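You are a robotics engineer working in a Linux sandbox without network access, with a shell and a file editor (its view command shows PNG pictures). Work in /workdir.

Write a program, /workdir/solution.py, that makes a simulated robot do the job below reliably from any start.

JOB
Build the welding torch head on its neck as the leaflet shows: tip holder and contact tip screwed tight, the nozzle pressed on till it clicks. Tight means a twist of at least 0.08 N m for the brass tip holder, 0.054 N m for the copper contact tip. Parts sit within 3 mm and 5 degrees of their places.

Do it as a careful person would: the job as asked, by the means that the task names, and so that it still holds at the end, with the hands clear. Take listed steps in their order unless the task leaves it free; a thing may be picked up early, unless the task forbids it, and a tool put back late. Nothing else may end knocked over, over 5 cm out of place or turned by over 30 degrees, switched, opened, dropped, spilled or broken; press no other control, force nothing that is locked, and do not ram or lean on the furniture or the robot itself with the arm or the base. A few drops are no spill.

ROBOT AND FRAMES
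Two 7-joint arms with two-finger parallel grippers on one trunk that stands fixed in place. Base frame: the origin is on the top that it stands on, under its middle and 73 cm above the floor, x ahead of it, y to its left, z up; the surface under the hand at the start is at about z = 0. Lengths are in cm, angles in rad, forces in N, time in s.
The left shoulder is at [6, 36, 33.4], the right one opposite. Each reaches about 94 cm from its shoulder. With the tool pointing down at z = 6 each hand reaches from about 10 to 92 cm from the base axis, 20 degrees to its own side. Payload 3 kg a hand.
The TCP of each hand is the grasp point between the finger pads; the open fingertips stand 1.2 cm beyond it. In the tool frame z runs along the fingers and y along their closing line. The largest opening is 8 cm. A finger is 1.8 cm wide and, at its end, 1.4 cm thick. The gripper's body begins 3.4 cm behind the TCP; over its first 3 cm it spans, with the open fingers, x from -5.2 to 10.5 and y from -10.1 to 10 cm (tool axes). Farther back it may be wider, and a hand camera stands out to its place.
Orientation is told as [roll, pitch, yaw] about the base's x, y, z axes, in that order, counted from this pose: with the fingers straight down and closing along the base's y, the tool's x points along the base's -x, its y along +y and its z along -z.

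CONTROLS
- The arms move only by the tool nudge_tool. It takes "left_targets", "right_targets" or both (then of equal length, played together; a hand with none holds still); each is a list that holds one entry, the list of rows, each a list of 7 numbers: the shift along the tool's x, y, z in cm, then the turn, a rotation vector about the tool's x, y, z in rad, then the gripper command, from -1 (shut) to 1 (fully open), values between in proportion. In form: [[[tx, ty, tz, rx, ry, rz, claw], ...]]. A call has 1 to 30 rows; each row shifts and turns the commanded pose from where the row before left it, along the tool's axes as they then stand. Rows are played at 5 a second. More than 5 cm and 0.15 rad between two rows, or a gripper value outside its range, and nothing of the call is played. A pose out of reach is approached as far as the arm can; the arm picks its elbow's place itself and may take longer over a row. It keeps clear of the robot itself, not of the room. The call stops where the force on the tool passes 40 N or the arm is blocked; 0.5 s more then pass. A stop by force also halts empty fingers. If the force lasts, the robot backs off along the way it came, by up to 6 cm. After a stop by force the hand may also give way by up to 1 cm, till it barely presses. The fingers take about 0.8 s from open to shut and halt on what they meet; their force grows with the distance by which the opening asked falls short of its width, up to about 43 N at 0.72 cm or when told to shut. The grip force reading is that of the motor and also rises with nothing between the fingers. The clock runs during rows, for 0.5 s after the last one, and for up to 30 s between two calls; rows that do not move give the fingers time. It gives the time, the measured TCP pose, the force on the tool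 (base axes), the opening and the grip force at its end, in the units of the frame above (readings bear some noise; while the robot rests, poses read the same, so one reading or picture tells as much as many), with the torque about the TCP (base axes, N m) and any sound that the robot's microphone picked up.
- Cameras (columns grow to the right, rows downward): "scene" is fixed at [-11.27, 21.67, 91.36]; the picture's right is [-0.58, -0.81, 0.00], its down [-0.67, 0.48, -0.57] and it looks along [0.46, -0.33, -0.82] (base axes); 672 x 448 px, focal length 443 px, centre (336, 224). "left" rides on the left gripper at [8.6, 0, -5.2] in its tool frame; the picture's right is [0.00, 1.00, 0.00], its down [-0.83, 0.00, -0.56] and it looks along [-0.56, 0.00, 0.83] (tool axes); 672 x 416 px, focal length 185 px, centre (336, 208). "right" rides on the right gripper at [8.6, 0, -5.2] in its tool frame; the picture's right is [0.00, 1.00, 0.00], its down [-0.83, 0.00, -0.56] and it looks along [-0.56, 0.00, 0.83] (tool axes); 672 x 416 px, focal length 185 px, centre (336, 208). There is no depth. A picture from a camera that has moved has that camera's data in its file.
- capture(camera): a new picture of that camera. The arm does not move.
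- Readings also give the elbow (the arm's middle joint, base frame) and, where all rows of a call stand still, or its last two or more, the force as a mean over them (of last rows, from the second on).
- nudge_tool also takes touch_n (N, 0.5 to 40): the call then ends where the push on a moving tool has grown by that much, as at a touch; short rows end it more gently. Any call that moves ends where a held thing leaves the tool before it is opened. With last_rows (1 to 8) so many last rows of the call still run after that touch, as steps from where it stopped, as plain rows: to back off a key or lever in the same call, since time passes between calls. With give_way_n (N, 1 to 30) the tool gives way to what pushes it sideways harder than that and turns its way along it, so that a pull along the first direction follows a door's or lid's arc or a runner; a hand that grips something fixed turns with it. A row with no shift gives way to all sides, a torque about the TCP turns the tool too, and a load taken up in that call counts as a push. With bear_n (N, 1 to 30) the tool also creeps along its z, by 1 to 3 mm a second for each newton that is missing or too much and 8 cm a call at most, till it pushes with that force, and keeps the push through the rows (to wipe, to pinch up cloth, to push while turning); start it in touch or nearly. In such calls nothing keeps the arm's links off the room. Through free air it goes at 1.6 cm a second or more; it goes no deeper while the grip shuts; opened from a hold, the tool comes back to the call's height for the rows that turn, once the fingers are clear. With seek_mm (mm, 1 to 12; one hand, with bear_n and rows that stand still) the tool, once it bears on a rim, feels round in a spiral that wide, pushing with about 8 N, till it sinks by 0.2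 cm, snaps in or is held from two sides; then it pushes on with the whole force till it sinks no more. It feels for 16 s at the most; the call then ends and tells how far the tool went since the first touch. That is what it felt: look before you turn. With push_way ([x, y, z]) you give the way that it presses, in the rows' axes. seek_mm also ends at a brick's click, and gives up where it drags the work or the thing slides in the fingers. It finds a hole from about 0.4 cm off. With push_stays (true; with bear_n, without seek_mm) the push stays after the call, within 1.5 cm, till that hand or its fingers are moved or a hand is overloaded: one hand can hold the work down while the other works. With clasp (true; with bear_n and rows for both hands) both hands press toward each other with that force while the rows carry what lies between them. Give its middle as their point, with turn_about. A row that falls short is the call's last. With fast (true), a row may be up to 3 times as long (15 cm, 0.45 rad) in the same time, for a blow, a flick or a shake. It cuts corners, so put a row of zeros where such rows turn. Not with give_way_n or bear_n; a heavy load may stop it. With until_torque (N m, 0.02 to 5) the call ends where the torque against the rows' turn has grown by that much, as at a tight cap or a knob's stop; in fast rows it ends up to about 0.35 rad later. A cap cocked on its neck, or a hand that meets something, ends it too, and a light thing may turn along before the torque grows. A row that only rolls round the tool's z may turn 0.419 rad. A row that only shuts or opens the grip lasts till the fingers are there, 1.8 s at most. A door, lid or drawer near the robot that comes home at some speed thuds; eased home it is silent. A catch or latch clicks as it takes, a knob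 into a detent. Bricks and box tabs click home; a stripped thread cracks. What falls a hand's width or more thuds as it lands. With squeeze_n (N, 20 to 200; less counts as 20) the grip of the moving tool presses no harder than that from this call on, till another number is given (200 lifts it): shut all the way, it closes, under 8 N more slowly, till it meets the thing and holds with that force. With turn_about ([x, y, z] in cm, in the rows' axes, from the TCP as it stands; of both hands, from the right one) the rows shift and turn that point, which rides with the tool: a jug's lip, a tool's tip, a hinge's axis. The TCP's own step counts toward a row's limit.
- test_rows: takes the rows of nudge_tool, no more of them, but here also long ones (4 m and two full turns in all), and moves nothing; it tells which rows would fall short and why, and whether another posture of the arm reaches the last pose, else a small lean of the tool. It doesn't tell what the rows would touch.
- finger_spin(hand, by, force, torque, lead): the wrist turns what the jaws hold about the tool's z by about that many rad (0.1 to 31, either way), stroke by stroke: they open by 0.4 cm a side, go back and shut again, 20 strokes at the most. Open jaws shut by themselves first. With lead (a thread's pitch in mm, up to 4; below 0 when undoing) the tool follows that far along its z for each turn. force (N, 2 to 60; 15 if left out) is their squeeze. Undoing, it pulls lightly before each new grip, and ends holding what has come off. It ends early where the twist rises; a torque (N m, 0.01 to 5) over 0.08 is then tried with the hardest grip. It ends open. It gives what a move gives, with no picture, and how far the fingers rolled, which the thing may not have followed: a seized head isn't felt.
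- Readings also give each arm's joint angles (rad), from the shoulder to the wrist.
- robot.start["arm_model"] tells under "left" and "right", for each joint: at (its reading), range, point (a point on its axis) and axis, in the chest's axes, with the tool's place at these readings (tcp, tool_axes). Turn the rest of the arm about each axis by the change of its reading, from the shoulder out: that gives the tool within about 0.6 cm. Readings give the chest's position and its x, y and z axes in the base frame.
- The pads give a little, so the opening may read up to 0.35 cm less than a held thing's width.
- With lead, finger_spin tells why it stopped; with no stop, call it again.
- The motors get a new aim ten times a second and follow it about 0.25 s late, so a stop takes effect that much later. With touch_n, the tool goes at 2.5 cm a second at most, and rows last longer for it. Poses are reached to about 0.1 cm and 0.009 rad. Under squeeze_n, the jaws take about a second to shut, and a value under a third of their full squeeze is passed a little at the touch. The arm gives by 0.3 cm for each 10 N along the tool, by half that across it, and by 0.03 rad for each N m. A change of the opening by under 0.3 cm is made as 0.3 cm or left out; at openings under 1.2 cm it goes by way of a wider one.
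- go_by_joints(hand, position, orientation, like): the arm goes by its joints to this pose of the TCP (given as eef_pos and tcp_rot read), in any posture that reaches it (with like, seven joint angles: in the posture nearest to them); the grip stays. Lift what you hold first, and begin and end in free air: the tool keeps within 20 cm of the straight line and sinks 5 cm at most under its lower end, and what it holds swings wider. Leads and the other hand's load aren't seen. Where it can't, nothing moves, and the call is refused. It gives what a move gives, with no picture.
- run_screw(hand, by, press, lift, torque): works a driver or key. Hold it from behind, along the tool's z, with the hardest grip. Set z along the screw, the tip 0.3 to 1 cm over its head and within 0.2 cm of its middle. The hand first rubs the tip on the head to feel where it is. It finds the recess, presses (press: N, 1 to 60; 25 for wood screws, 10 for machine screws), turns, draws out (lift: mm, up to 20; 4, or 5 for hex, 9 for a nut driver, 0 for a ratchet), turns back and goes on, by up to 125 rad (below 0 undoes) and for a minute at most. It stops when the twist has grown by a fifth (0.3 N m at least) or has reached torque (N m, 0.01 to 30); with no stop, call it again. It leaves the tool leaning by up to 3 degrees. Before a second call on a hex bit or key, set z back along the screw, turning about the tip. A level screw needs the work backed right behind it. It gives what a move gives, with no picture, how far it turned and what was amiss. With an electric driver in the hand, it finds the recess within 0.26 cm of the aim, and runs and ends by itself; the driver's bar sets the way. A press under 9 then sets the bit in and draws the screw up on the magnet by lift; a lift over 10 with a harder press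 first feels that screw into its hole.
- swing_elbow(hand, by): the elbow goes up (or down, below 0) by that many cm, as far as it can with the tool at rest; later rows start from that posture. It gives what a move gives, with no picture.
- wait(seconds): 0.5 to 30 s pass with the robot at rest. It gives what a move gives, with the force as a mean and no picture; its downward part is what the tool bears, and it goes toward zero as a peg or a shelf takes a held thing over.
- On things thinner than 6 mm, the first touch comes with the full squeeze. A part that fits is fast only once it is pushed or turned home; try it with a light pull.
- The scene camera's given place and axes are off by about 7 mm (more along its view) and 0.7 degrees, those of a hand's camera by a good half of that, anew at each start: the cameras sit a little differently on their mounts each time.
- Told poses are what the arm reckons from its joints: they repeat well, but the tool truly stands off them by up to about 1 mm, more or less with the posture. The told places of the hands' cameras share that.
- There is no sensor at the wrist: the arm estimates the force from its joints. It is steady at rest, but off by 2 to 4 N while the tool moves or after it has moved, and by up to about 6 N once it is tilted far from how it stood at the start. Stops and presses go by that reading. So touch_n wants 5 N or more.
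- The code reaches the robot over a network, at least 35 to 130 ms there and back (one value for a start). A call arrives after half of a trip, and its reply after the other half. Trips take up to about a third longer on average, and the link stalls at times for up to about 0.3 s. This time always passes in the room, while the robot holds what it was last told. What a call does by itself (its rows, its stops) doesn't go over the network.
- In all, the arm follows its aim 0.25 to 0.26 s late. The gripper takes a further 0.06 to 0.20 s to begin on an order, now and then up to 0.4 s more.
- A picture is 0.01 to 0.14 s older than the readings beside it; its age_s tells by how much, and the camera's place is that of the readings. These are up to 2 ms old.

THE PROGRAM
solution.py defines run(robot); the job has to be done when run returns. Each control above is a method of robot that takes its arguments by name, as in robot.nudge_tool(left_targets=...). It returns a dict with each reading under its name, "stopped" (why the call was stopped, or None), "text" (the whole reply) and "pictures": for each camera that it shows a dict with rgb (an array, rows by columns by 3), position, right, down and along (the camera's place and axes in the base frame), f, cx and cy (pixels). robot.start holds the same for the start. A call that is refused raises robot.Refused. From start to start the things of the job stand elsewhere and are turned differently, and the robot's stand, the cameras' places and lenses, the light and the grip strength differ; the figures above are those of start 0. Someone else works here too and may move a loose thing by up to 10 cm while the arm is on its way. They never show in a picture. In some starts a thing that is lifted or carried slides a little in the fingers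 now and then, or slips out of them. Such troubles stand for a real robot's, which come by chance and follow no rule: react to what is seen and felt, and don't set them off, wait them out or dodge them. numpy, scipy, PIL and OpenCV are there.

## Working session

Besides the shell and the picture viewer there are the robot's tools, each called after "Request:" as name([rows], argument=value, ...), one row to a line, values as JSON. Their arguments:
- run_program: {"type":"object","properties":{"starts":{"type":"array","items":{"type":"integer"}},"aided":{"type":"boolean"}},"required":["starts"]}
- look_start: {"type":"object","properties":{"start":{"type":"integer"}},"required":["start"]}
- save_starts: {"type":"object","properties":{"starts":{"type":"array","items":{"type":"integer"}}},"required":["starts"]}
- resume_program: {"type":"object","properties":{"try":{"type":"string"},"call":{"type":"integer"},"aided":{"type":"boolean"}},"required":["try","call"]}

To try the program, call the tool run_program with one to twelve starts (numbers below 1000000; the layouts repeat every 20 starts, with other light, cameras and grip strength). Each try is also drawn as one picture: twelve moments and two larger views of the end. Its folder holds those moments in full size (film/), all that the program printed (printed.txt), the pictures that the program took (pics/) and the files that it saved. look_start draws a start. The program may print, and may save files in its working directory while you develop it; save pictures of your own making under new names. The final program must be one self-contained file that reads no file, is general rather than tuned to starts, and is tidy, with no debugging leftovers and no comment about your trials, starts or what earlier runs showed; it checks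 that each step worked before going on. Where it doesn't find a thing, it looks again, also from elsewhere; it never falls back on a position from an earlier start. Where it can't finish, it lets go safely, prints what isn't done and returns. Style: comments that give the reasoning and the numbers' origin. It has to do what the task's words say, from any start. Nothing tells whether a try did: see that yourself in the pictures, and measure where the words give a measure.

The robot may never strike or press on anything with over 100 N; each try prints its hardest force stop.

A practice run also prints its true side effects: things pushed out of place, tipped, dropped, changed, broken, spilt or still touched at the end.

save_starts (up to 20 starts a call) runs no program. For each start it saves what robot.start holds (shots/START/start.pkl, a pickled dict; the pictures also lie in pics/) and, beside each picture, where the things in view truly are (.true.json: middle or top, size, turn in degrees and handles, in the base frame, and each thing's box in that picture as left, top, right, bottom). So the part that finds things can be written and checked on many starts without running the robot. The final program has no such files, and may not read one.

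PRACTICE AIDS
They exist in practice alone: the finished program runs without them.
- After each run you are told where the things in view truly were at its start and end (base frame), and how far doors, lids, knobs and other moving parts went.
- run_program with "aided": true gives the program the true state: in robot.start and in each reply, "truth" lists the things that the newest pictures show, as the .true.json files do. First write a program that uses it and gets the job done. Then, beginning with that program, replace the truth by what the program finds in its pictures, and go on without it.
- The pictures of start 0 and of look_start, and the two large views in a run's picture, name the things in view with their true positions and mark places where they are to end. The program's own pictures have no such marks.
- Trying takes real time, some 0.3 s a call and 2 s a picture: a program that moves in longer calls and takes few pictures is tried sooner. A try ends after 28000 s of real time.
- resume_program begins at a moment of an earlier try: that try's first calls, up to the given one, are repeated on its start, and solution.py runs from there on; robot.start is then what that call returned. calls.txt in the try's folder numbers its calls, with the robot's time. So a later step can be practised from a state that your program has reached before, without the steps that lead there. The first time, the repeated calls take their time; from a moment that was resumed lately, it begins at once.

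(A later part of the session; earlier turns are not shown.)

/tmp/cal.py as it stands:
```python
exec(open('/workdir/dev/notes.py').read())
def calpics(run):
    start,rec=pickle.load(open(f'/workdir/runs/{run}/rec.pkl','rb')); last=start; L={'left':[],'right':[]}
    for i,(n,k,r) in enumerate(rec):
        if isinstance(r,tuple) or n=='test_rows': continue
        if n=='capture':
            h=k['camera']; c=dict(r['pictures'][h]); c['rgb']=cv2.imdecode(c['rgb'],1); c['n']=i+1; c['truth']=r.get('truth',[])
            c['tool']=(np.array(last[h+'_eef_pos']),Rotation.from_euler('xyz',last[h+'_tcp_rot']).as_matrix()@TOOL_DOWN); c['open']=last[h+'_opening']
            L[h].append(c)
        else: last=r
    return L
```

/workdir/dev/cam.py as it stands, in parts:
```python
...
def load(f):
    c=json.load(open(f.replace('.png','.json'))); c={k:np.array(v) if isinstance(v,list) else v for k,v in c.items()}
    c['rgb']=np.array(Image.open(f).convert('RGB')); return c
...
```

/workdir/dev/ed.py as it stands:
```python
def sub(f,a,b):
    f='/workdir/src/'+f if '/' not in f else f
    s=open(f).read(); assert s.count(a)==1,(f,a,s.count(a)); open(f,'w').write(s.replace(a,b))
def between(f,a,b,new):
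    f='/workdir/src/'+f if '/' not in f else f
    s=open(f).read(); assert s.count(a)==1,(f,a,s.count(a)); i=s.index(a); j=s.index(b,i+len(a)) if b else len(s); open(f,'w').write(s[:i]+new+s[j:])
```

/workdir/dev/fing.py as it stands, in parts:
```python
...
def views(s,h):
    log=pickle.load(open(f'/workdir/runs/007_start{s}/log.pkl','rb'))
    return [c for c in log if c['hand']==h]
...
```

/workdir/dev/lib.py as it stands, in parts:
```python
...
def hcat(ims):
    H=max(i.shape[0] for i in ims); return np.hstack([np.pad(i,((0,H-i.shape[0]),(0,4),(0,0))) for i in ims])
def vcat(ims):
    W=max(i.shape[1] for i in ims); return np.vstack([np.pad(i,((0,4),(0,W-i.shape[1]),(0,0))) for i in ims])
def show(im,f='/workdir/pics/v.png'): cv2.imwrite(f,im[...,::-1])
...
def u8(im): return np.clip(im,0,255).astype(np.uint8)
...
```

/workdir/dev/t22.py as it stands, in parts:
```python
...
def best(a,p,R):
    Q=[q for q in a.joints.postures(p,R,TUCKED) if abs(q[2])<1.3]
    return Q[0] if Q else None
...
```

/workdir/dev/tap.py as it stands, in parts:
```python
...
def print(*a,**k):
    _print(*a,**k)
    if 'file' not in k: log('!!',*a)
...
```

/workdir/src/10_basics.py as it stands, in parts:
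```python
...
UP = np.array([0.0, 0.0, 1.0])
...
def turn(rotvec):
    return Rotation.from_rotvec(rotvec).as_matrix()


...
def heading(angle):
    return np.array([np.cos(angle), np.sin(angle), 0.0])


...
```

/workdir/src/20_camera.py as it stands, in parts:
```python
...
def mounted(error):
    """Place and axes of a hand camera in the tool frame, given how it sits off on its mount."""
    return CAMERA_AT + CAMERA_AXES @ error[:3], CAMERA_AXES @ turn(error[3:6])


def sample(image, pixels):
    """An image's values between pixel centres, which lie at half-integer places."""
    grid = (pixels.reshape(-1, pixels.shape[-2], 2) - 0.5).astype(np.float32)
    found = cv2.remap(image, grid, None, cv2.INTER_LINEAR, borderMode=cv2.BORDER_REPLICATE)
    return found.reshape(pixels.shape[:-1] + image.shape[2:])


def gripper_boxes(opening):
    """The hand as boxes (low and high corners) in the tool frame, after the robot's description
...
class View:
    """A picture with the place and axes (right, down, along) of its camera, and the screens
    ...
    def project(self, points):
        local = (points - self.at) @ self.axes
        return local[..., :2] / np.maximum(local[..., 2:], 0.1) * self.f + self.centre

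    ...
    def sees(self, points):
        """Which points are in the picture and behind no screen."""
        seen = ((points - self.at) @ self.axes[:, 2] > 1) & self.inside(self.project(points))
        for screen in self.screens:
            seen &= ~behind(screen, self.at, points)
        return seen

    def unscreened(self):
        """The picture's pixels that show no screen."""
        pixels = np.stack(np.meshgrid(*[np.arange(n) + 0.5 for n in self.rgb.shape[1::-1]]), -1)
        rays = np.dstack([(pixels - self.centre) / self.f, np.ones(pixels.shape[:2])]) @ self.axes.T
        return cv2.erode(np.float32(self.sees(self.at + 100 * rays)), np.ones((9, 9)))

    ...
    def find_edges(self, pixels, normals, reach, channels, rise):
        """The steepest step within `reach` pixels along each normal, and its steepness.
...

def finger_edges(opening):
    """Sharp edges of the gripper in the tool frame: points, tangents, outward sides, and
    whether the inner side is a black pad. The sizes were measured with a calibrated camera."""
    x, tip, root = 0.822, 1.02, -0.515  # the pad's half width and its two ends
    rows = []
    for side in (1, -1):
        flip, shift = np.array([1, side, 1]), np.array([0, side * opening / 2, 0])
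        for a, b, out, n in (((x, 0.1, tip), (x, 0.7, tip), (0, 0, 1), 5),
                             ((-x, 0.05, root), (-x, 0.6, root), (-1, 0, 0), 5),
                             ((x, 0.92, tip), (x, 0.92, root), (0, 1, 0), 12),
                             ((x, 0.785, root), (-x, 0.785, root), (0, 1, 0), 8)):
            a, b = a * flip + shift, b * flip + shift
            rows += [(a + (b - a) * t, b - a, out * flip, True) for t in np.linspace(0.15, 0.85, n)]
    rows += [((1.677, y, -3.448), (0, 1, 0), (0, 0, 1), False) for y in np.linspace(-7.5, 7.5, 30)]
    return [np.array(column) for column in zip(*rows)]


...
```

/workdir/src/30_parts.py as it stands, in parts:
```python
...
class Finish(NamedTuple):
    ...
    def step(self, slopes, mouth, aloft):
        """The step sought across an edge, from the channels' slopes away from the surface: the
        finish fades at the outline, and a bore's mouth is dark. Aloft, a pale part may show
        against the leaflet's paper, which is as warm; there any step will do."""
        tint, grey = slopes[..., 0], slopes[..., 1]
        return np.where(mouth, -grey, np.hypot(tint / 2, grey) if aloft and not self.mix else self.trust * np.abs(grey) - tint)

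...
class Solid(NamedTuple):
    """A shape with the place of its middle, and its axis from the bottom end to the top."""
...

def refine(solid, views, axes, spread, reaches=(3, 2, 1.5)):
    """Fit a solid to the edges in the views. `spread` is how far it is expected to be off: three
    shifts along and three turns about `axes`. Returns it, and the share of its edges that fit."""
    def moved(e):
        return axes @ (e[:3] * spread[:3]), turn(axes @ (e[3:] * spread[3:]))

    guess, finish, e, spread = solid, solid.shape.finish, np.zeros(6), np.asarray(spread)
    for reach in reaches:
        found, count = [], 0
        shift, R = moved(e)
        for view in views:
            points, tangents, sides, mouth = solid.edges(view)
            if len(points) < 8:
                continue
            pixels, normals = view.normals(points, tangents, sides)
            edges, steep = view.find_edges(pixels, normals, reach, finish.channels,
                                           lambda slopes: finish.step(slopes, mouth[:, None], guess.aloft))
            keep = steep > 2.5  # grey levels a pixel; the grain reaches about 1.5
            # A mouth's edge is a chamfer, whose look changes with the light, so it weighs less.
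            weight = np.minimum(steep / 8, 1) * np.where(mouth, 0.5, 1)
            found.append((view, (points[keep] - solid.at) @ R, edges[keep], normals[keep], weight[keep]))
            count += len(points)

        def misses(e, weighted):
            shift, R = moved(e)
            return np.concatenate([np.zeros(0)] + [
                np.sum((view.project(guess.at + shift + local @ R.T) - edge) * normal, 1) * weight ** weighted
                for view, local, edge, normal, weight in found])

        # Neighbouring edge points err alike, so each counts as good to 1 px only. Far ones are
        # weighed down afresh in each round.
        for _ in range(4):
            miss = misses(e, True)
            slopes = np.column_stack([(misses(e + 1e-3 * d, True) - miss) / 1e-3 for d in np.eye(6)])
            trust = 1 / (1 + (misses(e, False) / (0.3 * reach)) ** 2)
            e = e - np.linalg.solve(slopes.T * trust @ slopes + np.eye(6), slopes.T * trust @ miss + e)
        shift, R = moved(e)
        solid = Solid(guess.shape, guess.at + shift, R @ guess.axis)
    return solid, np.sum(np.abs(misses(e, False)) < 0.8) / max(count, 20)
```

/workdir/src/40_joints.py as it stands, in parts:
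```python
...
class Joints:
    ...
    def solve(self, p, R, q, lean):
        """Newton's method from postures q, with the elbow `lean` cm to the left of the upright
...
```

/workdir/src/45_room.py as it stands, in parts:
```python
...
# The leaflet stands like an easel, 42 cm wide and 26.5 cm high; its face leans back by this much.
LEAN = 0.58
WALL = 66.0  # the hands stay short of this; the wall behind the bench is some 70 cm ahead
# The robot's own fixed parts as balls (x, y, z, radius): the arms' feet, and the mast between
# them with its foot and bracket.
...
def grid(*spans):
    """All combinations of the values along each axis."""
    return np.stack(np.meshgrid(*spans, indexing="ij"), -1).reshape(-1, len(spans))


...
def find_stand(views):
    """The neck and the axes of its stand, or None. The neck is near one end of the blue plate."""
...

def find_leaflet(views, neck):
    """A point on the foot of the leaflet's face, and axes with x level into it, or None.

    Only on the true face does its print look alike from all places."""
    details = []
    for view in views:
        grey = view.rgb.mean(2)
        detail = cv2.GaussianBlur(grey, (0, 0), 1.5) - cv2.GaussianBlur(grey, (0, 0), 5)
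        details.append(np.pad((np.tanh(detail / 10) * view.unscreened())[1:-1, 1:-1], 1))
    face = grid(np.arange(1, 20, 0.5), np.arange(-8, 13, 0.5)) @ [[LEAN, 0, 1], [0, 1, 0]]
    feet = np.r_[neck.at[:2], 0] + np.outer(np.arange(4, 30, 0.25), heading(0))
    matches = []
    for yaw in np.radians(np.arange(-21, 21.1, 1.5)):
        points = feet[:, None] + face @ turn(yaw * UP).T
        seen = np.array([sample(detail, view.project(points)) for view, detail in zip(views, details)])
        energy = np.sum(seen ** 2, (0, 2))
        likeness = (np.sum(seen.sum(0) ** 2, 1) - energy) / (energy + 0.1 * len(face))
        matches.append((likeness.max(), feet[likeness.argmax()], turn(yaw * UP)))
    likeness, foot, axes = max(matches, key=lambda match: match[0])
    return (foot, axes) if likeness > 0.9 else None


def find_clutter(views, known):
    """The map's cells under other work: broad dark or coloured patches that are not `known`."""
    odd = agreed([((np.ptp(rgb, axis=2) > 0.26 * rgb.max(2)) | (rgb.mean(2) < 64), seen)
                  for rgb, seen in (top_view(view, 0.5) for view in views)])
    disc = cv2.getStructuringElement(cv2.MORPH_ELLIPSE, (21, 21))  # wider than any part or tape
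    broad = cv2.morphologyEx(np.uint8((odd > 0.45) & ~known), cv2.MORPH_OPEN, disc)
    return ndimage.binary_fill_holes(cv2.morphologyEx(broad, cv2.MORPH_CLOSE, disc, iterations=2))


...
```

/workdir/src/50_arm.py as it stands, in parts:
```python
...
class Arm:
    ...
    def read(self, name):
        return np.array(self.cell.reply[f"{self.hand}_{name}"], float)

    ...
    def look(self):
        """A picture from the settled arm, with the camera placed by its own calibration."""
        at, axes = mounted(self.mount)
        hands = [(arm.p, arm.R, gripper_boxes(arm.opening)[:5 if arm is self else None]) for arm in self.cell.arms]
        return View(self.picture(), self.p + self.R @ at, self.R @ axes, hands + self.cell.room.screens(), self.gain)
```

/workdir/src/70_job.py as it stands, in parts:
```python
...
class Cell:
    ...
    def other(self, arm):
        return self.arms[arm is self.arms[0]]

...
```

```bash
cd /workdir && cp -r src src_bak047 && cat > /tmp/e.py <<'E'
exec(open('/workdir/dev/ed.py').read())
import re
f='src/20_camera.py'; s=open(f).read()
s=s[:s.index('def finger_edges')]+'''def improve(e, misses, weights, far):
    """Least squares for unknowns e, each counted in its expected spread, which holds it near nil.
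    Misses beyond `far` are weighed down afresh in each round."""
    for _ in range(4):
        miss = misses(e)
        slopes = np.column_stack([(misses(e + 1e-3 * d) - miss) / 1e-3 for d in np.eye(len(e))])
        trust = weights ** 2 / (1 + (miss / far) ** 2)
        e = e - np.linalg.solve(slopes.T * trust @ slopes + np.eye(len(e)), slopes.T * trust @ miss + e)
    return e


def pad_edges(opening):
    """Sharp edges of the black finger pads in the tool frame: points, tangents and outward sides.
    The sizes were measured with a calibrated camera."""
    x, tip, root = 0.822, 1.02, -0.515  # the pad's half width and its two ends
    rows = []
    for side in (1, -1):
        flip, shift = np.array([1, side, 1]), np.array([0, side * opening / 2, 0])
        for a, b, out, n in (((x, 0.1, tip), (x, 0.7, tip), (0, 0, 1), 5),
                             ((-x, 0.05, root), (-x, 0.6, root), (-1, 0, 0), 5),
                             ((x, 0.92, tip), (x, 0.92, root), (0, 1, 0), 12),
                             ((x, 0.785, root), (-x, 0.785, root), (0, 1, 0), 8)):
            a, b = a * flip + shift, b * flip + shift
            rows += [(a + (b - a) * t, b - a, out * flip) for t in np.linspace(0.15, 0.85, n)]
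    return [np.array(column) for column in zip(*rows)]


def rough_shift(pictures):
    """A camera's shift on its mount from the open pads' middles: across its view by where they
    are, along it by how far apart they look. Only the pads are dark against every background."""
    picture, opening = max(pictures, key=lambda pair: pair[1])
    greys = [other["rgb"].mean(2) for other, width in pictures if width > opening - 0.2]
    dark = np.all([grey < 0.55 * np.median(grey[240:350]) for grey in greys], 0).astype(np.float32)
    cover = cv2.blur(dark, (21, 43))  # a pad's size in pixels
    pads = np.array([[0.0, side * (opening / 2 + 0.4), 0.25] for side in (-1, 1)])

    def expected(shift):
        return View(picture, *mounted(np.r_[shift, 0, 0, 0])).project(pads)

    seen = []
    for u, v in expected(np.zeros(3)).astype(int):
        window = cover[v - 20:v + 21, u - 20:u + 21]
        seen.append(np.argwhere(window >= 0.98 * window.max()).mean(0)[::-1] + [u - 19.5, v - 19.5])
    return least_squares(lambda shift: (expected(shift) - seen).ravel(), np.zeros(3)).x


def calibrate(pictures):
    """How a hand camera sits on its mount, from (picture, opening) pairs of the empty fingers.

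    Returns the mount's error and the share of the pads' edges that fit it."""
    # The mount is stated to be good to some 0.4 cm and 0.004 rad an axis. The last unknown is by
    # how many pixels blur moves the edges.
    spread = np.array([0.4] * 3 + [0.004] * 3 + [0.3])
    e = np.r_[rough_shift(pictures), 0, 0, 0, 0] / spread
    for reach in (6, 4, 2.5, 2):
        found, count = [], 0
        for picture, opening in pictures:
            points, tangents, outward = pad_edges(opening)
            view = View(picture, *mounted(e * spread))
            pixels, normals = view.normals(points, tangents, outward)
            edges, steep = view.find_edges(pixels, normals, reach, lambda rgb: rgb.mean(2), lambda slope: slope)
            found.append((view, points[steep > 3], edges[steep > 3], normals[steep > 3]))
            count += len(points)

        def misses(e):
            for view, *_ in found:
                view.at, view.axes = mounted(e * spread)
            return e[6] * spread[6] + np.concatenate([np.sum((view.project(points) - edges) * normals, 1)
                                                      for view, points, edges, normals in found])

        e = improve(e, misses, 1 / 0.5, 0.15 * reach)  # an edge point is good to 0.5 px
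    return (e * spread)[:6], np.sum(np.abs(misses(e)) < 0.6) / count
'''
open(f,'w').write(s)
f='src/30_parts.py'; s=open(f).read()
s=s[:s.index('def refine')]+'''def refine(solid, views, axes, spread, reaches=(3, 2, 1.5)):
    """Fit a solid to the edges in the views. `spread` is how far it is expected to be off: three
    shifts along and three turns about `axes`."""
    def moved(e):
        return guess.at + axes @ (e[:3] * spread[:3]), turn(axes @ (e[3:] * spread[3:]))

    def misses(e):
        at, R = moved(e)
        return np.concatenate([np.sum((view.project(at + local @ R.T) - edges) * normals, 1)
                               for view, local, edges, normals in found])

    guess, finish, e = solid, solid.shape.finish, np.zeros(6)
    for reach in reaches:
        found, weights = [], []
        for view in views:
            points, tangents, sides, mouth = solid.edges(view)
            if len(points) < 8:
                continue
            pixels, normals = view.normals(points, tangents, sides)
            edges, steep = view.find_edges(pixels, normals, reach, finish.channels,
                                           lambda slopes: finish.step(slopes, mouth[:, None], guess.aloft))
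            keep = steep > 2.5  # grey levels a pixel; the grain reaches about 1.5
            found.append((view, (points[keep] - solid.at) @ moved(e)[1], edges[keep], normals[keep]))
            # Neighbouring edge points err alike, so each counts as good to 1 px at best. A mouth's
            # edge is a chamfer, whose look changes with the light, so it weighs less.
            weights.append((np.minimum(steep / 8, 1) * np.where(mouth, 0.5, 1))[keep])
        if found:
            e = improve(e, misses, np.concatenate(weights), 0.3 * reach)
        at, R = moved(e)
        solid = Solid(guess.shape, at, R @ guess.axis)
    return solid
'''
open(f,'w').write(s)
E
python3 /tmp/e.py; grep -n "refine(" src/*.py | cut -c1-200; python3 - <<'E'
import json,glob
for d in sorted(glob.glob('/workdir/shots/*'),key=lambda x:int(x.split('/')[-1]))[:20]:
    T={}
    for f in glob.glob(d+'/**/*.true.json',recursive=True):
        j=json.load(open(f)); j=j if isinstance(j,list) else j.get('things',j)
        for i,t in enumerate(j): T[(t['name'],tuple(t.get('centre',t.get('top',[]))))]=t
    print(d.split('/')[-1],*['%s %s %s'%(k[0][-8:],k[1][:2],t.get('yaw')) for k,t in T.items() if 'leaflet' in k[0] or 'neck' in k[0] or 'instr' in k[0] or 'sheet' in k[0]],'|',*[k[1][:2] for k,t in T.items() if k[0].split()[-1] in('ring','holder','diffuser','tip','nozzle')])
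print([ (k[0],k[1],t.get('size')) for k,t in T.items()])
E
```

```text
src/30_parts.py:162:def refine(solid, views, axes, spread, reaches=(3, 2, 1.5)):
src/45_room.py:110:    return (refine(neck, views, np.eye(3), [0.2, 0.2] + [1e-3] * 4)[0], axes) if score > 0.4 else None
src/45_room.py:169:    fitted = [refine(solid, views, np.eye(3), [0.3, 0.3, 0.2, 0.1, 0.1, 0.15], (2 * blur, 2, 1.5))[0]
src/60_sight.py:56:    solid = search([refine(guess, views, np.eye(3), loosely, (5, 3, 2, 1.5))[0] for guess in guesses], square)[0][1]
src/60_sight.py:63:            solid = refine(resting, views, np.eye(3), [0.2, 0.2, 0.05, 1e-3, 1e-3, 0.1])[0]
src/60_sight.py:83:    return refine(moved, [view], frame(fall, R[:, 1]), [1e-3, 0.03, 0.2, 0.05, 1e-3, 1e-3])[0]
src/60_sight.py:103:    solid = refine(solid, views, np.eye(3), [0.1, 0.1, 0.2, 0.02, 0.02, 1e-3])[0]
src/70_job.py:105:        arm.neck = refine(neck, views, np.eye(3), [0.2, 0.2, 0.1, 1e-3, 1e-3, 1e-3])[0]
src/70_job.py:261:            solid = refine(solid, views, giver.R, [0.15, 0.15, 0.15, 1e-3, 0.03, 0.01])[0]
0  leaflet (55.4, -0.9) -89.0  leaflet (62.4, -60.0) -90.0 | (27.8, 2.9) (12.9, -3.3) (34.9, -13.9) (39.4, -22.5) (28.4, -23.5)
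1  leaflet (54.0, -2.3) -90.0  leaflet (57.4, -55.0) -90.0 | (15.1, 6.8) (25.4, 4.5) (37.4, -1.3) (16.5, 19.8) (32.3, -17.7)
2  leaflet (60.4, 2.8) -87.0  leaflet (62.4, -60.0) -90.0 | (30.5, 1.2) (42.2, -4.6) (41.3, 8.7) (36.4, 4.9) (23.5, 2.0)
3  leaflet (60.0, 8.1) -84.0  leaflet (62.4, -45.0) -90.0 | (35.2, -5.9) (27.0, -7.7) (35.0, 24.9) (44.6, 4.2) (19.5, -5.5)
4  leaflet (56.0, 1.5) -90.0 | (11.8, 14.5) (23.8, 23.0) (20.2, -21.3) (40.9, 5.7) (34.7, 15.1)
5  leaflet (53.4, 20.9) -92.0 | (18.1, 2.1) (31.3, 34.5) (24.6, 20.3) (29.6, 16.7) (18.6, 10.3)
6  leaflet (52.9, 5.3) -86.0  leaflet (57.4, -55.0) -90.0 | (18.1, -2.2) (27.9, -10.0) (24.9, 7.8) (24.3, 2.1) (14.2, 7.3)
7  leaflet (57.4, -60.0) -90.0  leaflet (57.5, -8.5) -91.0 | (26.9, -8.0) (25.9, -13.6) (24.9, 5.7) (40.1, -9.3) (32.9, 10.6)
8  leaflet (53.0, 1.5) -93.0  leaflet (57.4, -60.0) -90.0 | (36.9, -5.9) (29.0, -22.3) (33.2, -14.2) (20.8, -24.9) (13.2, 1.7)
9  leaflet (57.4, -60.0) -90.0  leaflet (54.3, -5.9) -93.0 | (37.8, -5.6) (30.3, -15.3) (35.6, -15.8) (27.7, -11.1) (22.6, 0.0)
10  leaflet (57.8, 14.4) -99.0 | (34.7, 23.9) (25.8, -3.8) (24.4, 22.4) (40.7, 1.9) (13.8, 19.3)
11  leaflet (58.7, -6.0) -92.0  leaflet (62.4, -50.0) -90.0 | (12.5, 6.6) (37.0, -9.6) (42.4, 11.4) (32.5, 21.0) (21.1, 6.8)
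12  leaflet (52.9, 2.2) -96.0 | (37.2, 12.8) (32.3, -10.4) (23.7, 6.5) (20.9, 0.0)
13  leaflet (54.4, 15.5) -98.0  leaflet (57.4, -50.0) -90.0 | (29.7, 11.8) (20.8, 12.1) (24.9, 4.1) (18.8, -13.0) (34.5, -4.6)
14  leaflet (59.1, 5.5) -89.0  leaflet (62.4, -50.0) -90.0 | (19.0, -8.4) (31.3, -1.7) (43.1, 11.7) (29.1, -14.4) (23.4, 6.1)
15  leaflet (61.5, -3.9) -89.0  leaflet (62.4, -60.0) -90.0 | (23.2, 10.5) (41.9, 8.8) (25.4, -8.3) (20.4, -9.1) (45.2, -13.7)
16  leaflet (58.2, 3.8) -91.0  leaflet (62.4, -50.0) -90.0 | (33.3, 12.8) (43.2, -7.1) (43.5, -13.4) (28.8, 5.9) (21.7, 3.0)
17  leaflet (61.1, 3.4) -87.0  leaflet (62.4, -45.0) -90.0 | (22.0, 6.4) (43.9, -1.4) (27.8, 24.8) (27.5, 8.9) (16.0, -8.3)
18  leaflet (58.2, -3.6) -91.0 | (38.5, 13.7) (39.4, 20.6) (34.9, -4.4) (26.9, 7.1) (18.0, 7.7)
19  leaflet (58.7, 17.1) -95.0 | (21.7, 35.7) (30.9, 13.8) (31.6, 6.8) (38.8, -3.2) (12.9, 5.8)
[('insulator ring', (21.7, 35.7, 0.6), [2.0, 1.9, 1.2]), ('gas diffuser', (30.9, 13.8, 1.1), [2.0, 1.9, 2.2]), ('brass tip holder', (31.6, 6.8, 0.7), [1.4, 1.4, 2.6]), ('copper contact tip', (38.8, -3.2, 0.5), [1.0, 1.0, 3.1]), ('gas nozzle', (12.9, 5.8, 1.2), [2.5, 2.4, 7.8]), ('torch head leaflet', (58.7, 17.1, 13.3), [42.0, 19.3, 26.5]), ('striped capacitor', (42.0, -16.5, 3.5), [3.5, 3.5, 5.5]), ('striped capacitor', (35.0, -16.5, 3.5), [3.5, 3.5, 5.5]), ('contact tip rack', (26.0, 5.5, 0.6), [5.0, 4.0, 1.2]), ('board relay', (42.5, -22.9, 2.1), [2.9, 1.6, 2.7]), ('striped capacitor', (28.0, -16.5, 3.5), [3.5, 3.5, 5.5]), ('pink parts pad', (35.0, -19.5, 0.6), [12.0, 21.0, 1.2]), ('board relay', (35.5, -22.9, 2.1), [2.9, 1.6, 2.7])]
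```

```bash
cd /workdir && python3 - <<'E'
import re
for f in ('src/45_room.py','src/60_sight.py','src/70_job.py'):
    s=open(f).read()
    out=[]
    for l in s.split('\n'):
        if 'refine(' in l:
            i=l.index('refine(')+6; d=0
            for j in range(i,len(l)):
                d+=(l[j]=='(')-(l[j]==')')
                if d==0: break
            assert l[j+1:j+4]=='[0]',l
            l=l[:j+1]+l[j+4:]
        out.append(l)
    open(f,'w').write('\n'.join(out))
E
cat > dev/surv.py <<'E'
"""cache: first six survey views of one run per start -> /workdir/dev/surv.pkl"""
exec(open('/tmp/cal.py').read())
D={}
for f in sorted(glob.glob('/workdir/runs/*/rec.pkl'))[::-1]:
    run=f.split('/')[-2]; s=int(run.split('start')[1])
    if s in D or int(run[:3])<27: continue
    L=calpics(run)
    if len(L['left'])<7 or len(L['right'])<7 or not L['left'][4]['truth'] or abs(L['left'][0]['open']-1.2)>.3: continue
    V=[];T={}
    for h,C in L.items():
        e,q=calibrate([(c,c['open']) for c in C[:4]]); gain=128/np.median(C[3]['rgb'][100:260,150:520].reshape(-1,3),0)
        for c in C[4:7]:
            p,R=c['tool']; a,A=mounted(e); V.append(({k:c[k] for k in('rgb','f','cx','cy')},p+R@a,R@A,[(p,R,gripper_boxes(c['open'])[:5])],gain))
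            for t in c['truth']: T[(t['name'],tuple(t.get('centre',())))]=t
    D[s]=(V,list(T.values()))
pickle.dump(D,open('/workdir/dev/surv.pkl','wb')); print(sorted(D))
E
cp /tmp/cal.py dev/cal.py; sed -i 's#/tmp/cal.py#/workdir/dev/cal.py#' dev/surv.py; python3 dev/surv.py
cat > /tmp/a.py <<'E'
exec(open('/workdir/dev/lib.py').read())
D=pickle.load(open('/workdir/dev/surv.pkl','rb')); out=[]
for s in (116,124,113,117,105,107):
    V=[View(*a) for a in D[s][0]]
    neck,_=find_stand(V); foot,axes=find_leaflet(V,neck)
    face=grid(np.arange(24,-1,-.25),np.arange(50,-85,-.25))@[[LEAN,0,1],[0,1,0]]
    pts=(foot+face@axes.T).reshape(100,-1,3)
    row=[]
    for v in (V[2],V[5]):
        row.append(u8(sample(v.rgb,v.project(pts))*v.sees(pts)[...,None]))
    out.append(hcat(row))
show(cv2.resize(vcat(out),None,fx=1.4,fy=1.4))
E
python3 /tmp/a.py
```

```text
[0, 3, 9, 10, 12, 21, 101, 102, 104, 105, 106, 107, 108, 110, 111, 113, 114, 115, 116, 117, 118, 119, 121, 124]
```

View /workdir/pics/v.png

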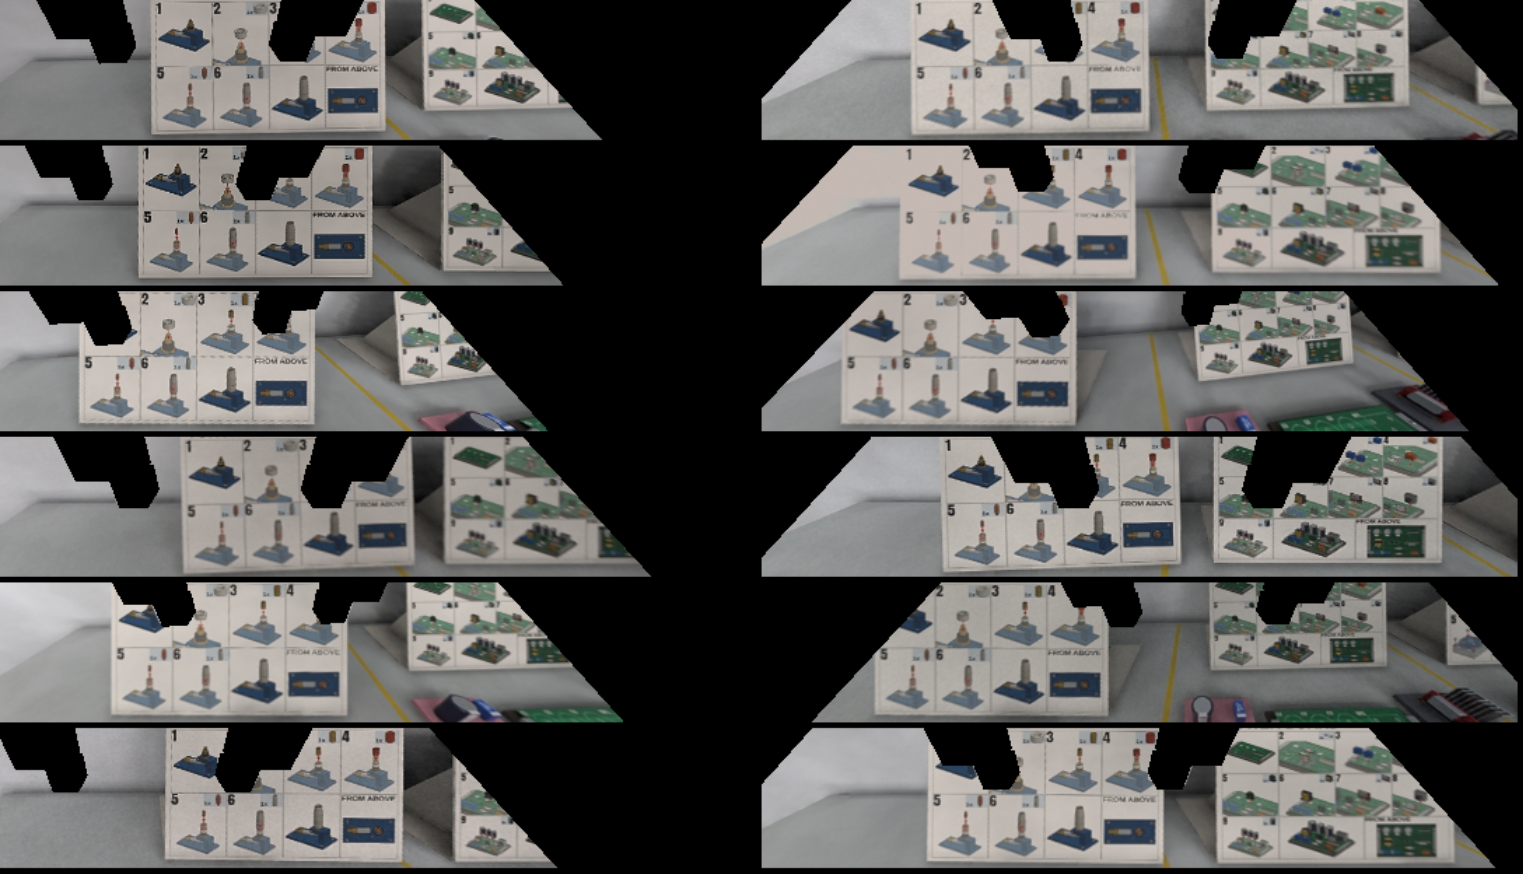

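```bash
cd /workdir && cat > /tmp/e.py <<'E'
exec(open('/workdir/dev/ed.py').read())
f='src/45_room.py'
between(f,'def find_leaflet','def find_clutter','''def find_leaflet(views, before):
    """The leaflet that stands 4 to 30 cm beyond a place on the bench: the middle of its foot, and
    axes with x level into it; or None. Only on the true face does its print look alike from all places."""
    details = []
    for view in views:
        grey = view.rgb.mean(2)
        detail = cv2.GaussianBlur(grey, (0, 0), 1.5) - cv2.GaussianBlur(grey, (0, 0), 5)
        details.append(np.pad((np.tanh(detail / 10) * view.unscreened())[1:-1, 1:-1], 1))
    face = grid(np.arange(1, 20, 0.5), np.arange(-8, 13, 0.5)) @ [[LEAN, 0, 1], [0, 1, 0]]
    feet = before + np.outer(np.arange(4, 30, 0.25), heading(0))
    matches = []
    for yaw in np.radians(np.arange(-21, 21.1, 1.5)):
        points = feet[:, None] + face @ turn(yaw * UP).T
        seen = np.array([sample(detail, view.project(points)) for view, detail in zip(views, details)])
        energy = np.sum(seen ** 2, (0, 2))
        likeness = (np.sum(seen.sum(0) ** 2, 1) - energy) / (energy + 0.1 * len(face))
        matches.append((likeness.max(), feet[likeness.argmax()], turn(yaw * UP)))
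    likeness, foot, axes = max(matches, key=lambda match: match[0])
    # Low down, its two ends show as plain paper next to the darker bench.
    middles, steps = foot + np.outer(np.arange(-25, 25, 0.2), axes[:, 1]), 0
    for side in (-1, 1):
        inside, outside = (middles[:, None] + grid(np.arange(1, 7.0), [side * y]) @ [[LEAN, 0, 1], [0, 1, 0]] @ axes.T
                           for y in (LEAFLET[1, 1] - 0.4, LEAFLET[1, 1] + 0.6))
        for view in views:
            step = (sample(view.rgb, view.project(inside)) - sample(view.rgb, view.project(outside))).mean(2)
            steps += np.sum(np.tanh(step / 15) * view.sees(inside) * view.sees(outside), 1)
    return middles[steps.argmax()], axes, likeness, steps


''')
sub(f,'LEAN = 0.58\n','LEAN = 0.58\nLEAFLET = np.array([(0, -21, -1), (1, 21, 31)])  # that face, in its own axes\n')
E
python3 /tmp/e.py; cat > /tmp/a.py <<'E'
exec(open('/workdir/dev/lib.py').read())
np.set_printoptions(precision=1)
D=pickle.load(open('/workdir/dev/surv.pkl','rb')); out=[]
for s in sorted(D):
    V=[View(*a) for a in D[s][0]]
    neck,_=find_stand(V); base=neck.at*[1,1,0]
    T=sorted([t for t in D[s][1] if 'leaflet' in t['name']],key=lambda t:-t['centre'][1])
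    own=find_leaflet(V,base); o=[]
    for k,r in enumerate((own,find_leaflet(V,np.r_[base[0],own[0][1]-53,0]),find_leaflet(V,np.r_[base[0],own[0][1]+49,0]))):
        f,A,l,st=r; sec=st[np.abs(np.arange(len(st))-st.argmax())>10].max()
        if k<min(2,len(T)): t=T[k]; tf=np.array(t['centre'])*[1,1,0]-9.65*heading(np.radians(t['yaw']+90)); o.append('%.2f d%s yaw%.1f st %d/%d'%(l,(f-tf)[:2],np.degrees(np.arctan2(A[1,0],A[0,0]))-t['yaw']-90,st.max(),sec))
        else: o.append('%.2f %s st %d'%(l,f[:2],st.max()))
    print(s,*o,sep=' | ')
E
time python3 /tmp/a.py
```

```text
0 | 2.98 d[-0.2  0. ] yaw0.5 st 51/28 | 1.84 d[-0.5  0.4] yaw0.0 st 29/18 | 0.47 [40.5 23.5] st 14
3 | 2.29 d[-0.4 -0. ] yaw0.0 st 46/20 | 2.23 d[-0.7  0.5] yaw0.0 st 25/19 | 0.34 [58.  33.3] st 10
9 | 3.12 d[-0.2 -0.1] yaw0.0 st 58/32 | 1.60 d[-0.5 -0.1] yaw-1.5 st 27/16 | 0.48 [43.8 31.9] st 10
10 | 2.12 d[0.1 0.6] yaw-1.5 st 54/27 | 1.71 d[ 0.1 -0.3] yaw0.0 st 26/24 | 0.22 [70.8 55.1] st 4
12 | 3.38 d[-0.5 -0. ] yaw0.0 st 56/28 | 2.39 d[-0.6  0.4] yaw0.0 st 36/19 | 0.35 [38.5 45.3] st 9
21 | 3.02 d[-0.3 -0.1] yaw0.0 st 55/24 | 1.95 d[-0.3  0.4] yaw1.5 st 28/19 | 0.35 [40.3 33.3] st 13
101 | 3.24 d[-0.1 -0.1] yaw0.0 st 57/30 | 2.04 d[-0.2  0.2] yaw1.5 st 27/21 | 0.33 [41.  35.6] st 10
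102 | 2.10 d[-0.2 -0.1] yaw0.0 st 26/25 | 1.93 d[ 0.1 -0.4] yaw0.0 st 29/15 | 0.48 [39.6 28. ] st 7
104 | 3.11 d[-0.3 -0.1] yaw0.0 st 49/30 | 2.22 d[-0.5  0.2] yaw0.0 st 35/24 | 0.33 [36.6 27.1] st 16
105 | 2.96 d[-0.3 -0.3] yaw0.5 st 65/27 | 1.56 d[-0.2  0.1] yaw0.0 st 35/21 | 0.19 [55.8 47.3] st 9
106 | 3.53 d[-0.2 -0.3] yaw0.5 st 65/28 | 2.55 d[-0.1 -0. ] yaw0.0 st 36/17 | 0.32 [55.6 75.9] st 5
107 | 2.21 d[-0.1 -0.2] yaw1.0 st 46/26 | 1.15 d[-0.  -0.3] yaw0.0 st 31/19 | 0.29 [37.  32.7] st 10
108 | 3.38 d[-0.3 -0.1] yaw0.0 st 56/24 | 2.40 d[-0.7 -0.2] yaw-1.5 st 29/18 | 0.43 [54.4 73.8] st 4
110 | 2.26 d[-0.4  0.1] yaw0.0 st 58/27 | 1.64 d[-0.1 14.8] yaw-1.5 st 24/20 | 0.24 [70.7 54.9] st 4
111 | 2.26 d[-0.5  0.3] yaw-1.0 st 43/21 | 1.59 d[-0.9 13.6] yaw3.0 st 22/19 | 0.31 [55.9 25.3] st 11
113 | 3.38 d[-0.1  0.1] yaw0.5 st 64/23 | 2.44 d[-0.3  0.2] yaw-1.5 st 32/19 | 0.38 [29.3 48.4] st 2
114 | 2.33 d[-0.5  0.2] yaw0.5 st 44/19 | 2.01 d[-0.4  0.2] yaw0.0 st 26/26 | 0.24 [48.2 35.3] st 8
115 | 2.06 d[-0.4 -0. ] yaw0.5 st 34/32 | 1.42 d[-0.2  0.3] yaw1.5 st 27/17 | 0.55 [45.7 33.4] st 8
116 | 2.52 d[-0.2  0.2] yaw-0.5 st 38/22 | 2.19 d[-0.3 13.6] yaw1.5 st 24/22 | 0.37 [47.  37.7] st 9
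117 | 1.85 d[-0.4  0.5] yaw-3.0 st 27/24 | 2.07 d[-0.9 13.2] yaw3.0 st 24/17 | 0.51 [62.7 41.6] st 6
118 | 2.70 d[-0.1  0.2] yaw-0.5 st 37/22 | 1.75 d[-0.8 15.7] yaw3.0 st 17/14 | 0.41 [57.1 22.4] st 12
119 | 1.94 d[-0.3 -0.4] yaw0.5 st 55/14 | 1.88 d[-0.4  0.1] yaw0.0 st 26/25 | 0.09 [45.7 54.6] st 7
121 | 3.30 d[-0.1  0. ] yaw0.0 st 55/27 | 1.92 d[-0.5  0.5] yaw0.0 st 35/16 | 0.48 [52.9 23.6] st 20
124 | 3.13 d[-0.4 -0.1] yaw0.0 st 51/27 | 2.27 d[-0.3 -0.2] yaw0.0 st 37/27 | 0.29 [41.1 37. ] st 12
real	2m18.719s
user	2m56.979s
sys	0m12.398s
```

```bash
cd /workdir && cat > /tmp/e.py <<'E'
exec(open('/workdir/dev/ed.py').read())
f='src/45_room.py'
between(f,'def find_leaflet','def find_clutter','''def find_leaflet(views, before):
    """The leaflet whose middle is 4 to 30 cm beyond a place on the bench and up to 16 cm aside:
    the middle of its foot, and axes with x level into it; or None.

    Only on the true face do its print and its edges look alike from all places."""
    details = []
    for view in views:
        grey = view.rgb.mean(2)
        detail = cv2.GaussianBlur(grey, (0, 0), 1.5) - cv2.GaussianBlur(grey, (0, 0), 5)
        details.append(np.pad((np.tanh(detail / 10) * view.unscreened())[1:-1, 1:-1], 1))
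    aside, heights, width = np.arange(-38, 38.1, 0.5), np.arange(1, 20, 0.7), 87
    face = grid(heights, aside) @ [[LEAN, 0, 1], [0, 1, 0]]
    feet = before + np.outer(np.arange(4, 30, 0.25), heading(0))
    matches = []
    for yaw in np.radians(np.arange(-15, 15.1, 1.0)):
        points = feet[:, None] + face @ turn(yaw * UP).T
        seen = np.array([sample(detail, view.project(points)) for view, detail in zip(views, details)])
        alike = (seen.sum(0) ** 2 - np.sum(seen ** 2, 0)).reshape(len(feet), len(heights), -1).mean(1)
        alike = ndimage.uniform_filter1d(alike, width)[:, width // 2:-(width // 2)]
        i, k = np.unravel_index(alike.argmax(), alike.shape)
        matches.append((alike[i, k], feet[i] + aside[k + width // 2] * heading(yaw + np.pi / 2), turn(yaw * UP)))
    likeness, foot, axes = max(matches, key=lambda match: match[0])
    return foot, axes, likeness


''')
E
python3 /tmp/e.py; cat > /tmp/a.py <<'E'
exec(open('/workdir/dev/lib.py').read())
np.set_printoptions(precision=1)
D=pickle.load(open('/workdir/dev/surv.pkl','rb')); out=[]
import sys
for s in sorted(D)[int(sys.argv[1])::2]:
    V=[View(*a) for a in D[s][0]]
    neck,_=find_stand(V); base=neck.at*[1,1,0]
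    T=sorted([t for t in D[s][1] if 'leaflet' in t['name']],key=lambda t:-t['centre'][1])
    own=find_leaflet(V,base); o=[]
    for k,r in enumerate((own,find_leaflet(V,np.r_[base[0],own[0][1]-59,0]),find_leaflet(V,np.r_[base[0],own[0][1]+59,0]))):
        f,A,l=r
        if k<min(2,len(T)): t=T[k]; tf=np.array(t['centre'])*[1,1,0]-9.65*heading(np.radians(t['yaw']+90)); o.append('%.2f d%s yaw%.1f'%(l,(f-tf)[:2],np.degrees(np.arctan2(A[1,0],A[0,0]))-t['yaw']-90))
        else: o.append('%.2f %s'%(l,f[:2]))
    print(s,*o,(own[0]-base)[:2],sep=' | ')
E
export OMP_NUM_THREADS=1 OPENBLAS_NUM_THREADS=1; time (python3 /tmp/a.py 0 >/tmp/o0 & python3 /tmp/a.py 1 >/tmp/o1; wait); cat /tmp/o0 /tmp/o1
```

```text
0 | 5.05 d[-0.3  0.5] yaw1.0 | 1.82 d[-0.3  4. ] yaw0.0 | 0.21 [46.6 42. ] | [8.5 7.5]
9 | 5.32 d[-0.2 -0. ] yaw0.0 | 2.20 d[-0.2  6.1] yaw-1.0 | 0.19 [47.  37.1] | [12.4  2.5]
12 | 5.91 d[-0.5 -0.8] yaw-1.0 | 2.91 d[-0.5  4. ] yaw1.0 | 0.22 [46.5 45. ] | [10.9  5.5]
101 | 5.32 d[-0.3 -0.7] yaw0.0 | 2.90 d[-0.2  6. ] yaw0.0 | 0.26 [46.1 39.6] | [12.  0.]
104 | 4.71 d[-0.3  0. ] yaw0.0 | 3.01 d[-0.6 14. ] yaw2.0 | 0.21 [47.8 44.1] | [14.   4.5]
106 | 6.36 d[-0.2  0.8] yaw0.0 | 3.08 d[-0.1  2. ] yaw0.0 | 0.25 [45.8 48.2] | [10.9  8.5]
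108 | 6.02 d[-0.3 -0.1] yaw0.0 | 2.26 d[-0.2  4.5] yaw0.0 | 0.21 [46.2 44.5] | [11. 10.]
111 | 2.82 d[-0.2  0.7] yaw1.0 | 2.08 d[-0.3  0.5] yaw0.0 | 0.09 [51.3 37.5] | [11.9 -7. ]
114 | 3.19 d[-0.5  0.1] yaw1.0 | 2.26 d[-0.2  2. ] yaw0.0 | 0.15 [52.7 48.3] | [12.1  3.5]
116 | 3.41 d[-0.3  0. ] yaw1.0 | 2.38 d[0.  1.5] yaw0.0 | 0.12 [51.9 46.7] | [11.2  2. ]
118 | 3.28 d[-0.3  0.9] yaw0.0 | 2.16 d[-0.1 -1. ] yaw0.0 | 0.14 [39.9 40. ] | [11.2 -4.5]
121 | 5.20 d[-0.3 -0.1] yaw0.0 | 2.77 d[-0.2  6.1] yaw0.0 | 0.21 [46.1 40.2] | [12.   0.5]
3 | 3.31 d[-0.3 -0.5] yaw-1.0 | 2.50 d[-0.7  1.6] yaw0.0 | 0.24 [49.8 49.1] | [13.  -0.5]
10 | 4.06 d[-0.2 -0.4] yaw0.0 | 2.36 d[-0.2  1. ] yaw0.0 | 0.17 [54.3 58.1] | [11.   3.5]
21 | 5.02 d[-0.3 -0.7] yaw-1.0 | 2.80 d[-0.2  6.5] yaw2.0 | 0.25 [45.1 39.6] | [12.  0.]
102 | 2.43 d[-0.2 -0.3] yaw0.0 | 1.68 d[0.1 8. ] yaw0.0 | 0.11 [50.  44.5] | [13.5 10. ]
105 | 6.13 d[-0.4 -0.8] yaw0.0 | 2.46 d[0.  0.9] yaw0.0 | 0.38 [47.7 63.1] | [6.3 8.5]
107 | 3.03 d[ -0.4 -15.6] yaw1.0 | 0.93 d[ 0.2 -6.4] yaw2.0 | 1.37 [48.2 18.6] | [ 15.5 -16. ]
110 | 4.14 d[-0.4 -0.4] yaw-1.0 | 2.14 d[0. 1.] yaw0.0 | 0.14 [55.2 58.2] | [10.9  3.4]
113 | 5.99 d[-0.3 -0.5] yaw1.0 | 3.50 d[-0.2  1.8] yaw0.0 | 0.21 [50.5 58.9] | [12.5 14.4]
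115 | 2.38 d[-0.4 -0.3] yaw0.0 | 1.61 d[-0.3  4.6] yaw-1.0 | 0.15 [50.8 38.1] | [14.4  3.5]
117 | 2.53 d[-0.2 -0.6] yaw-1.0 | 2.13 d[-0.2  1.3] yaw0.0 | 0.08 [53.5 45. ] | [14.2 -4.5]
119 | 3.42 d[-0.3 -1. ] yaw0.0 | 2.33 d[-0.6  0.9] yaw-1.0 | 0.27 [52.9 59.5] | [11.7  5. ]
124 | 4.56 d[-0.5 -0.5] yaw1.0 | 3.12 d[-0.5  2.5] yaw0.0 | 0.18 [47.8 43.6] | [13.9  4. ]
real	2m56.705s
user	5m35.157s
sys	0m11.706s
```

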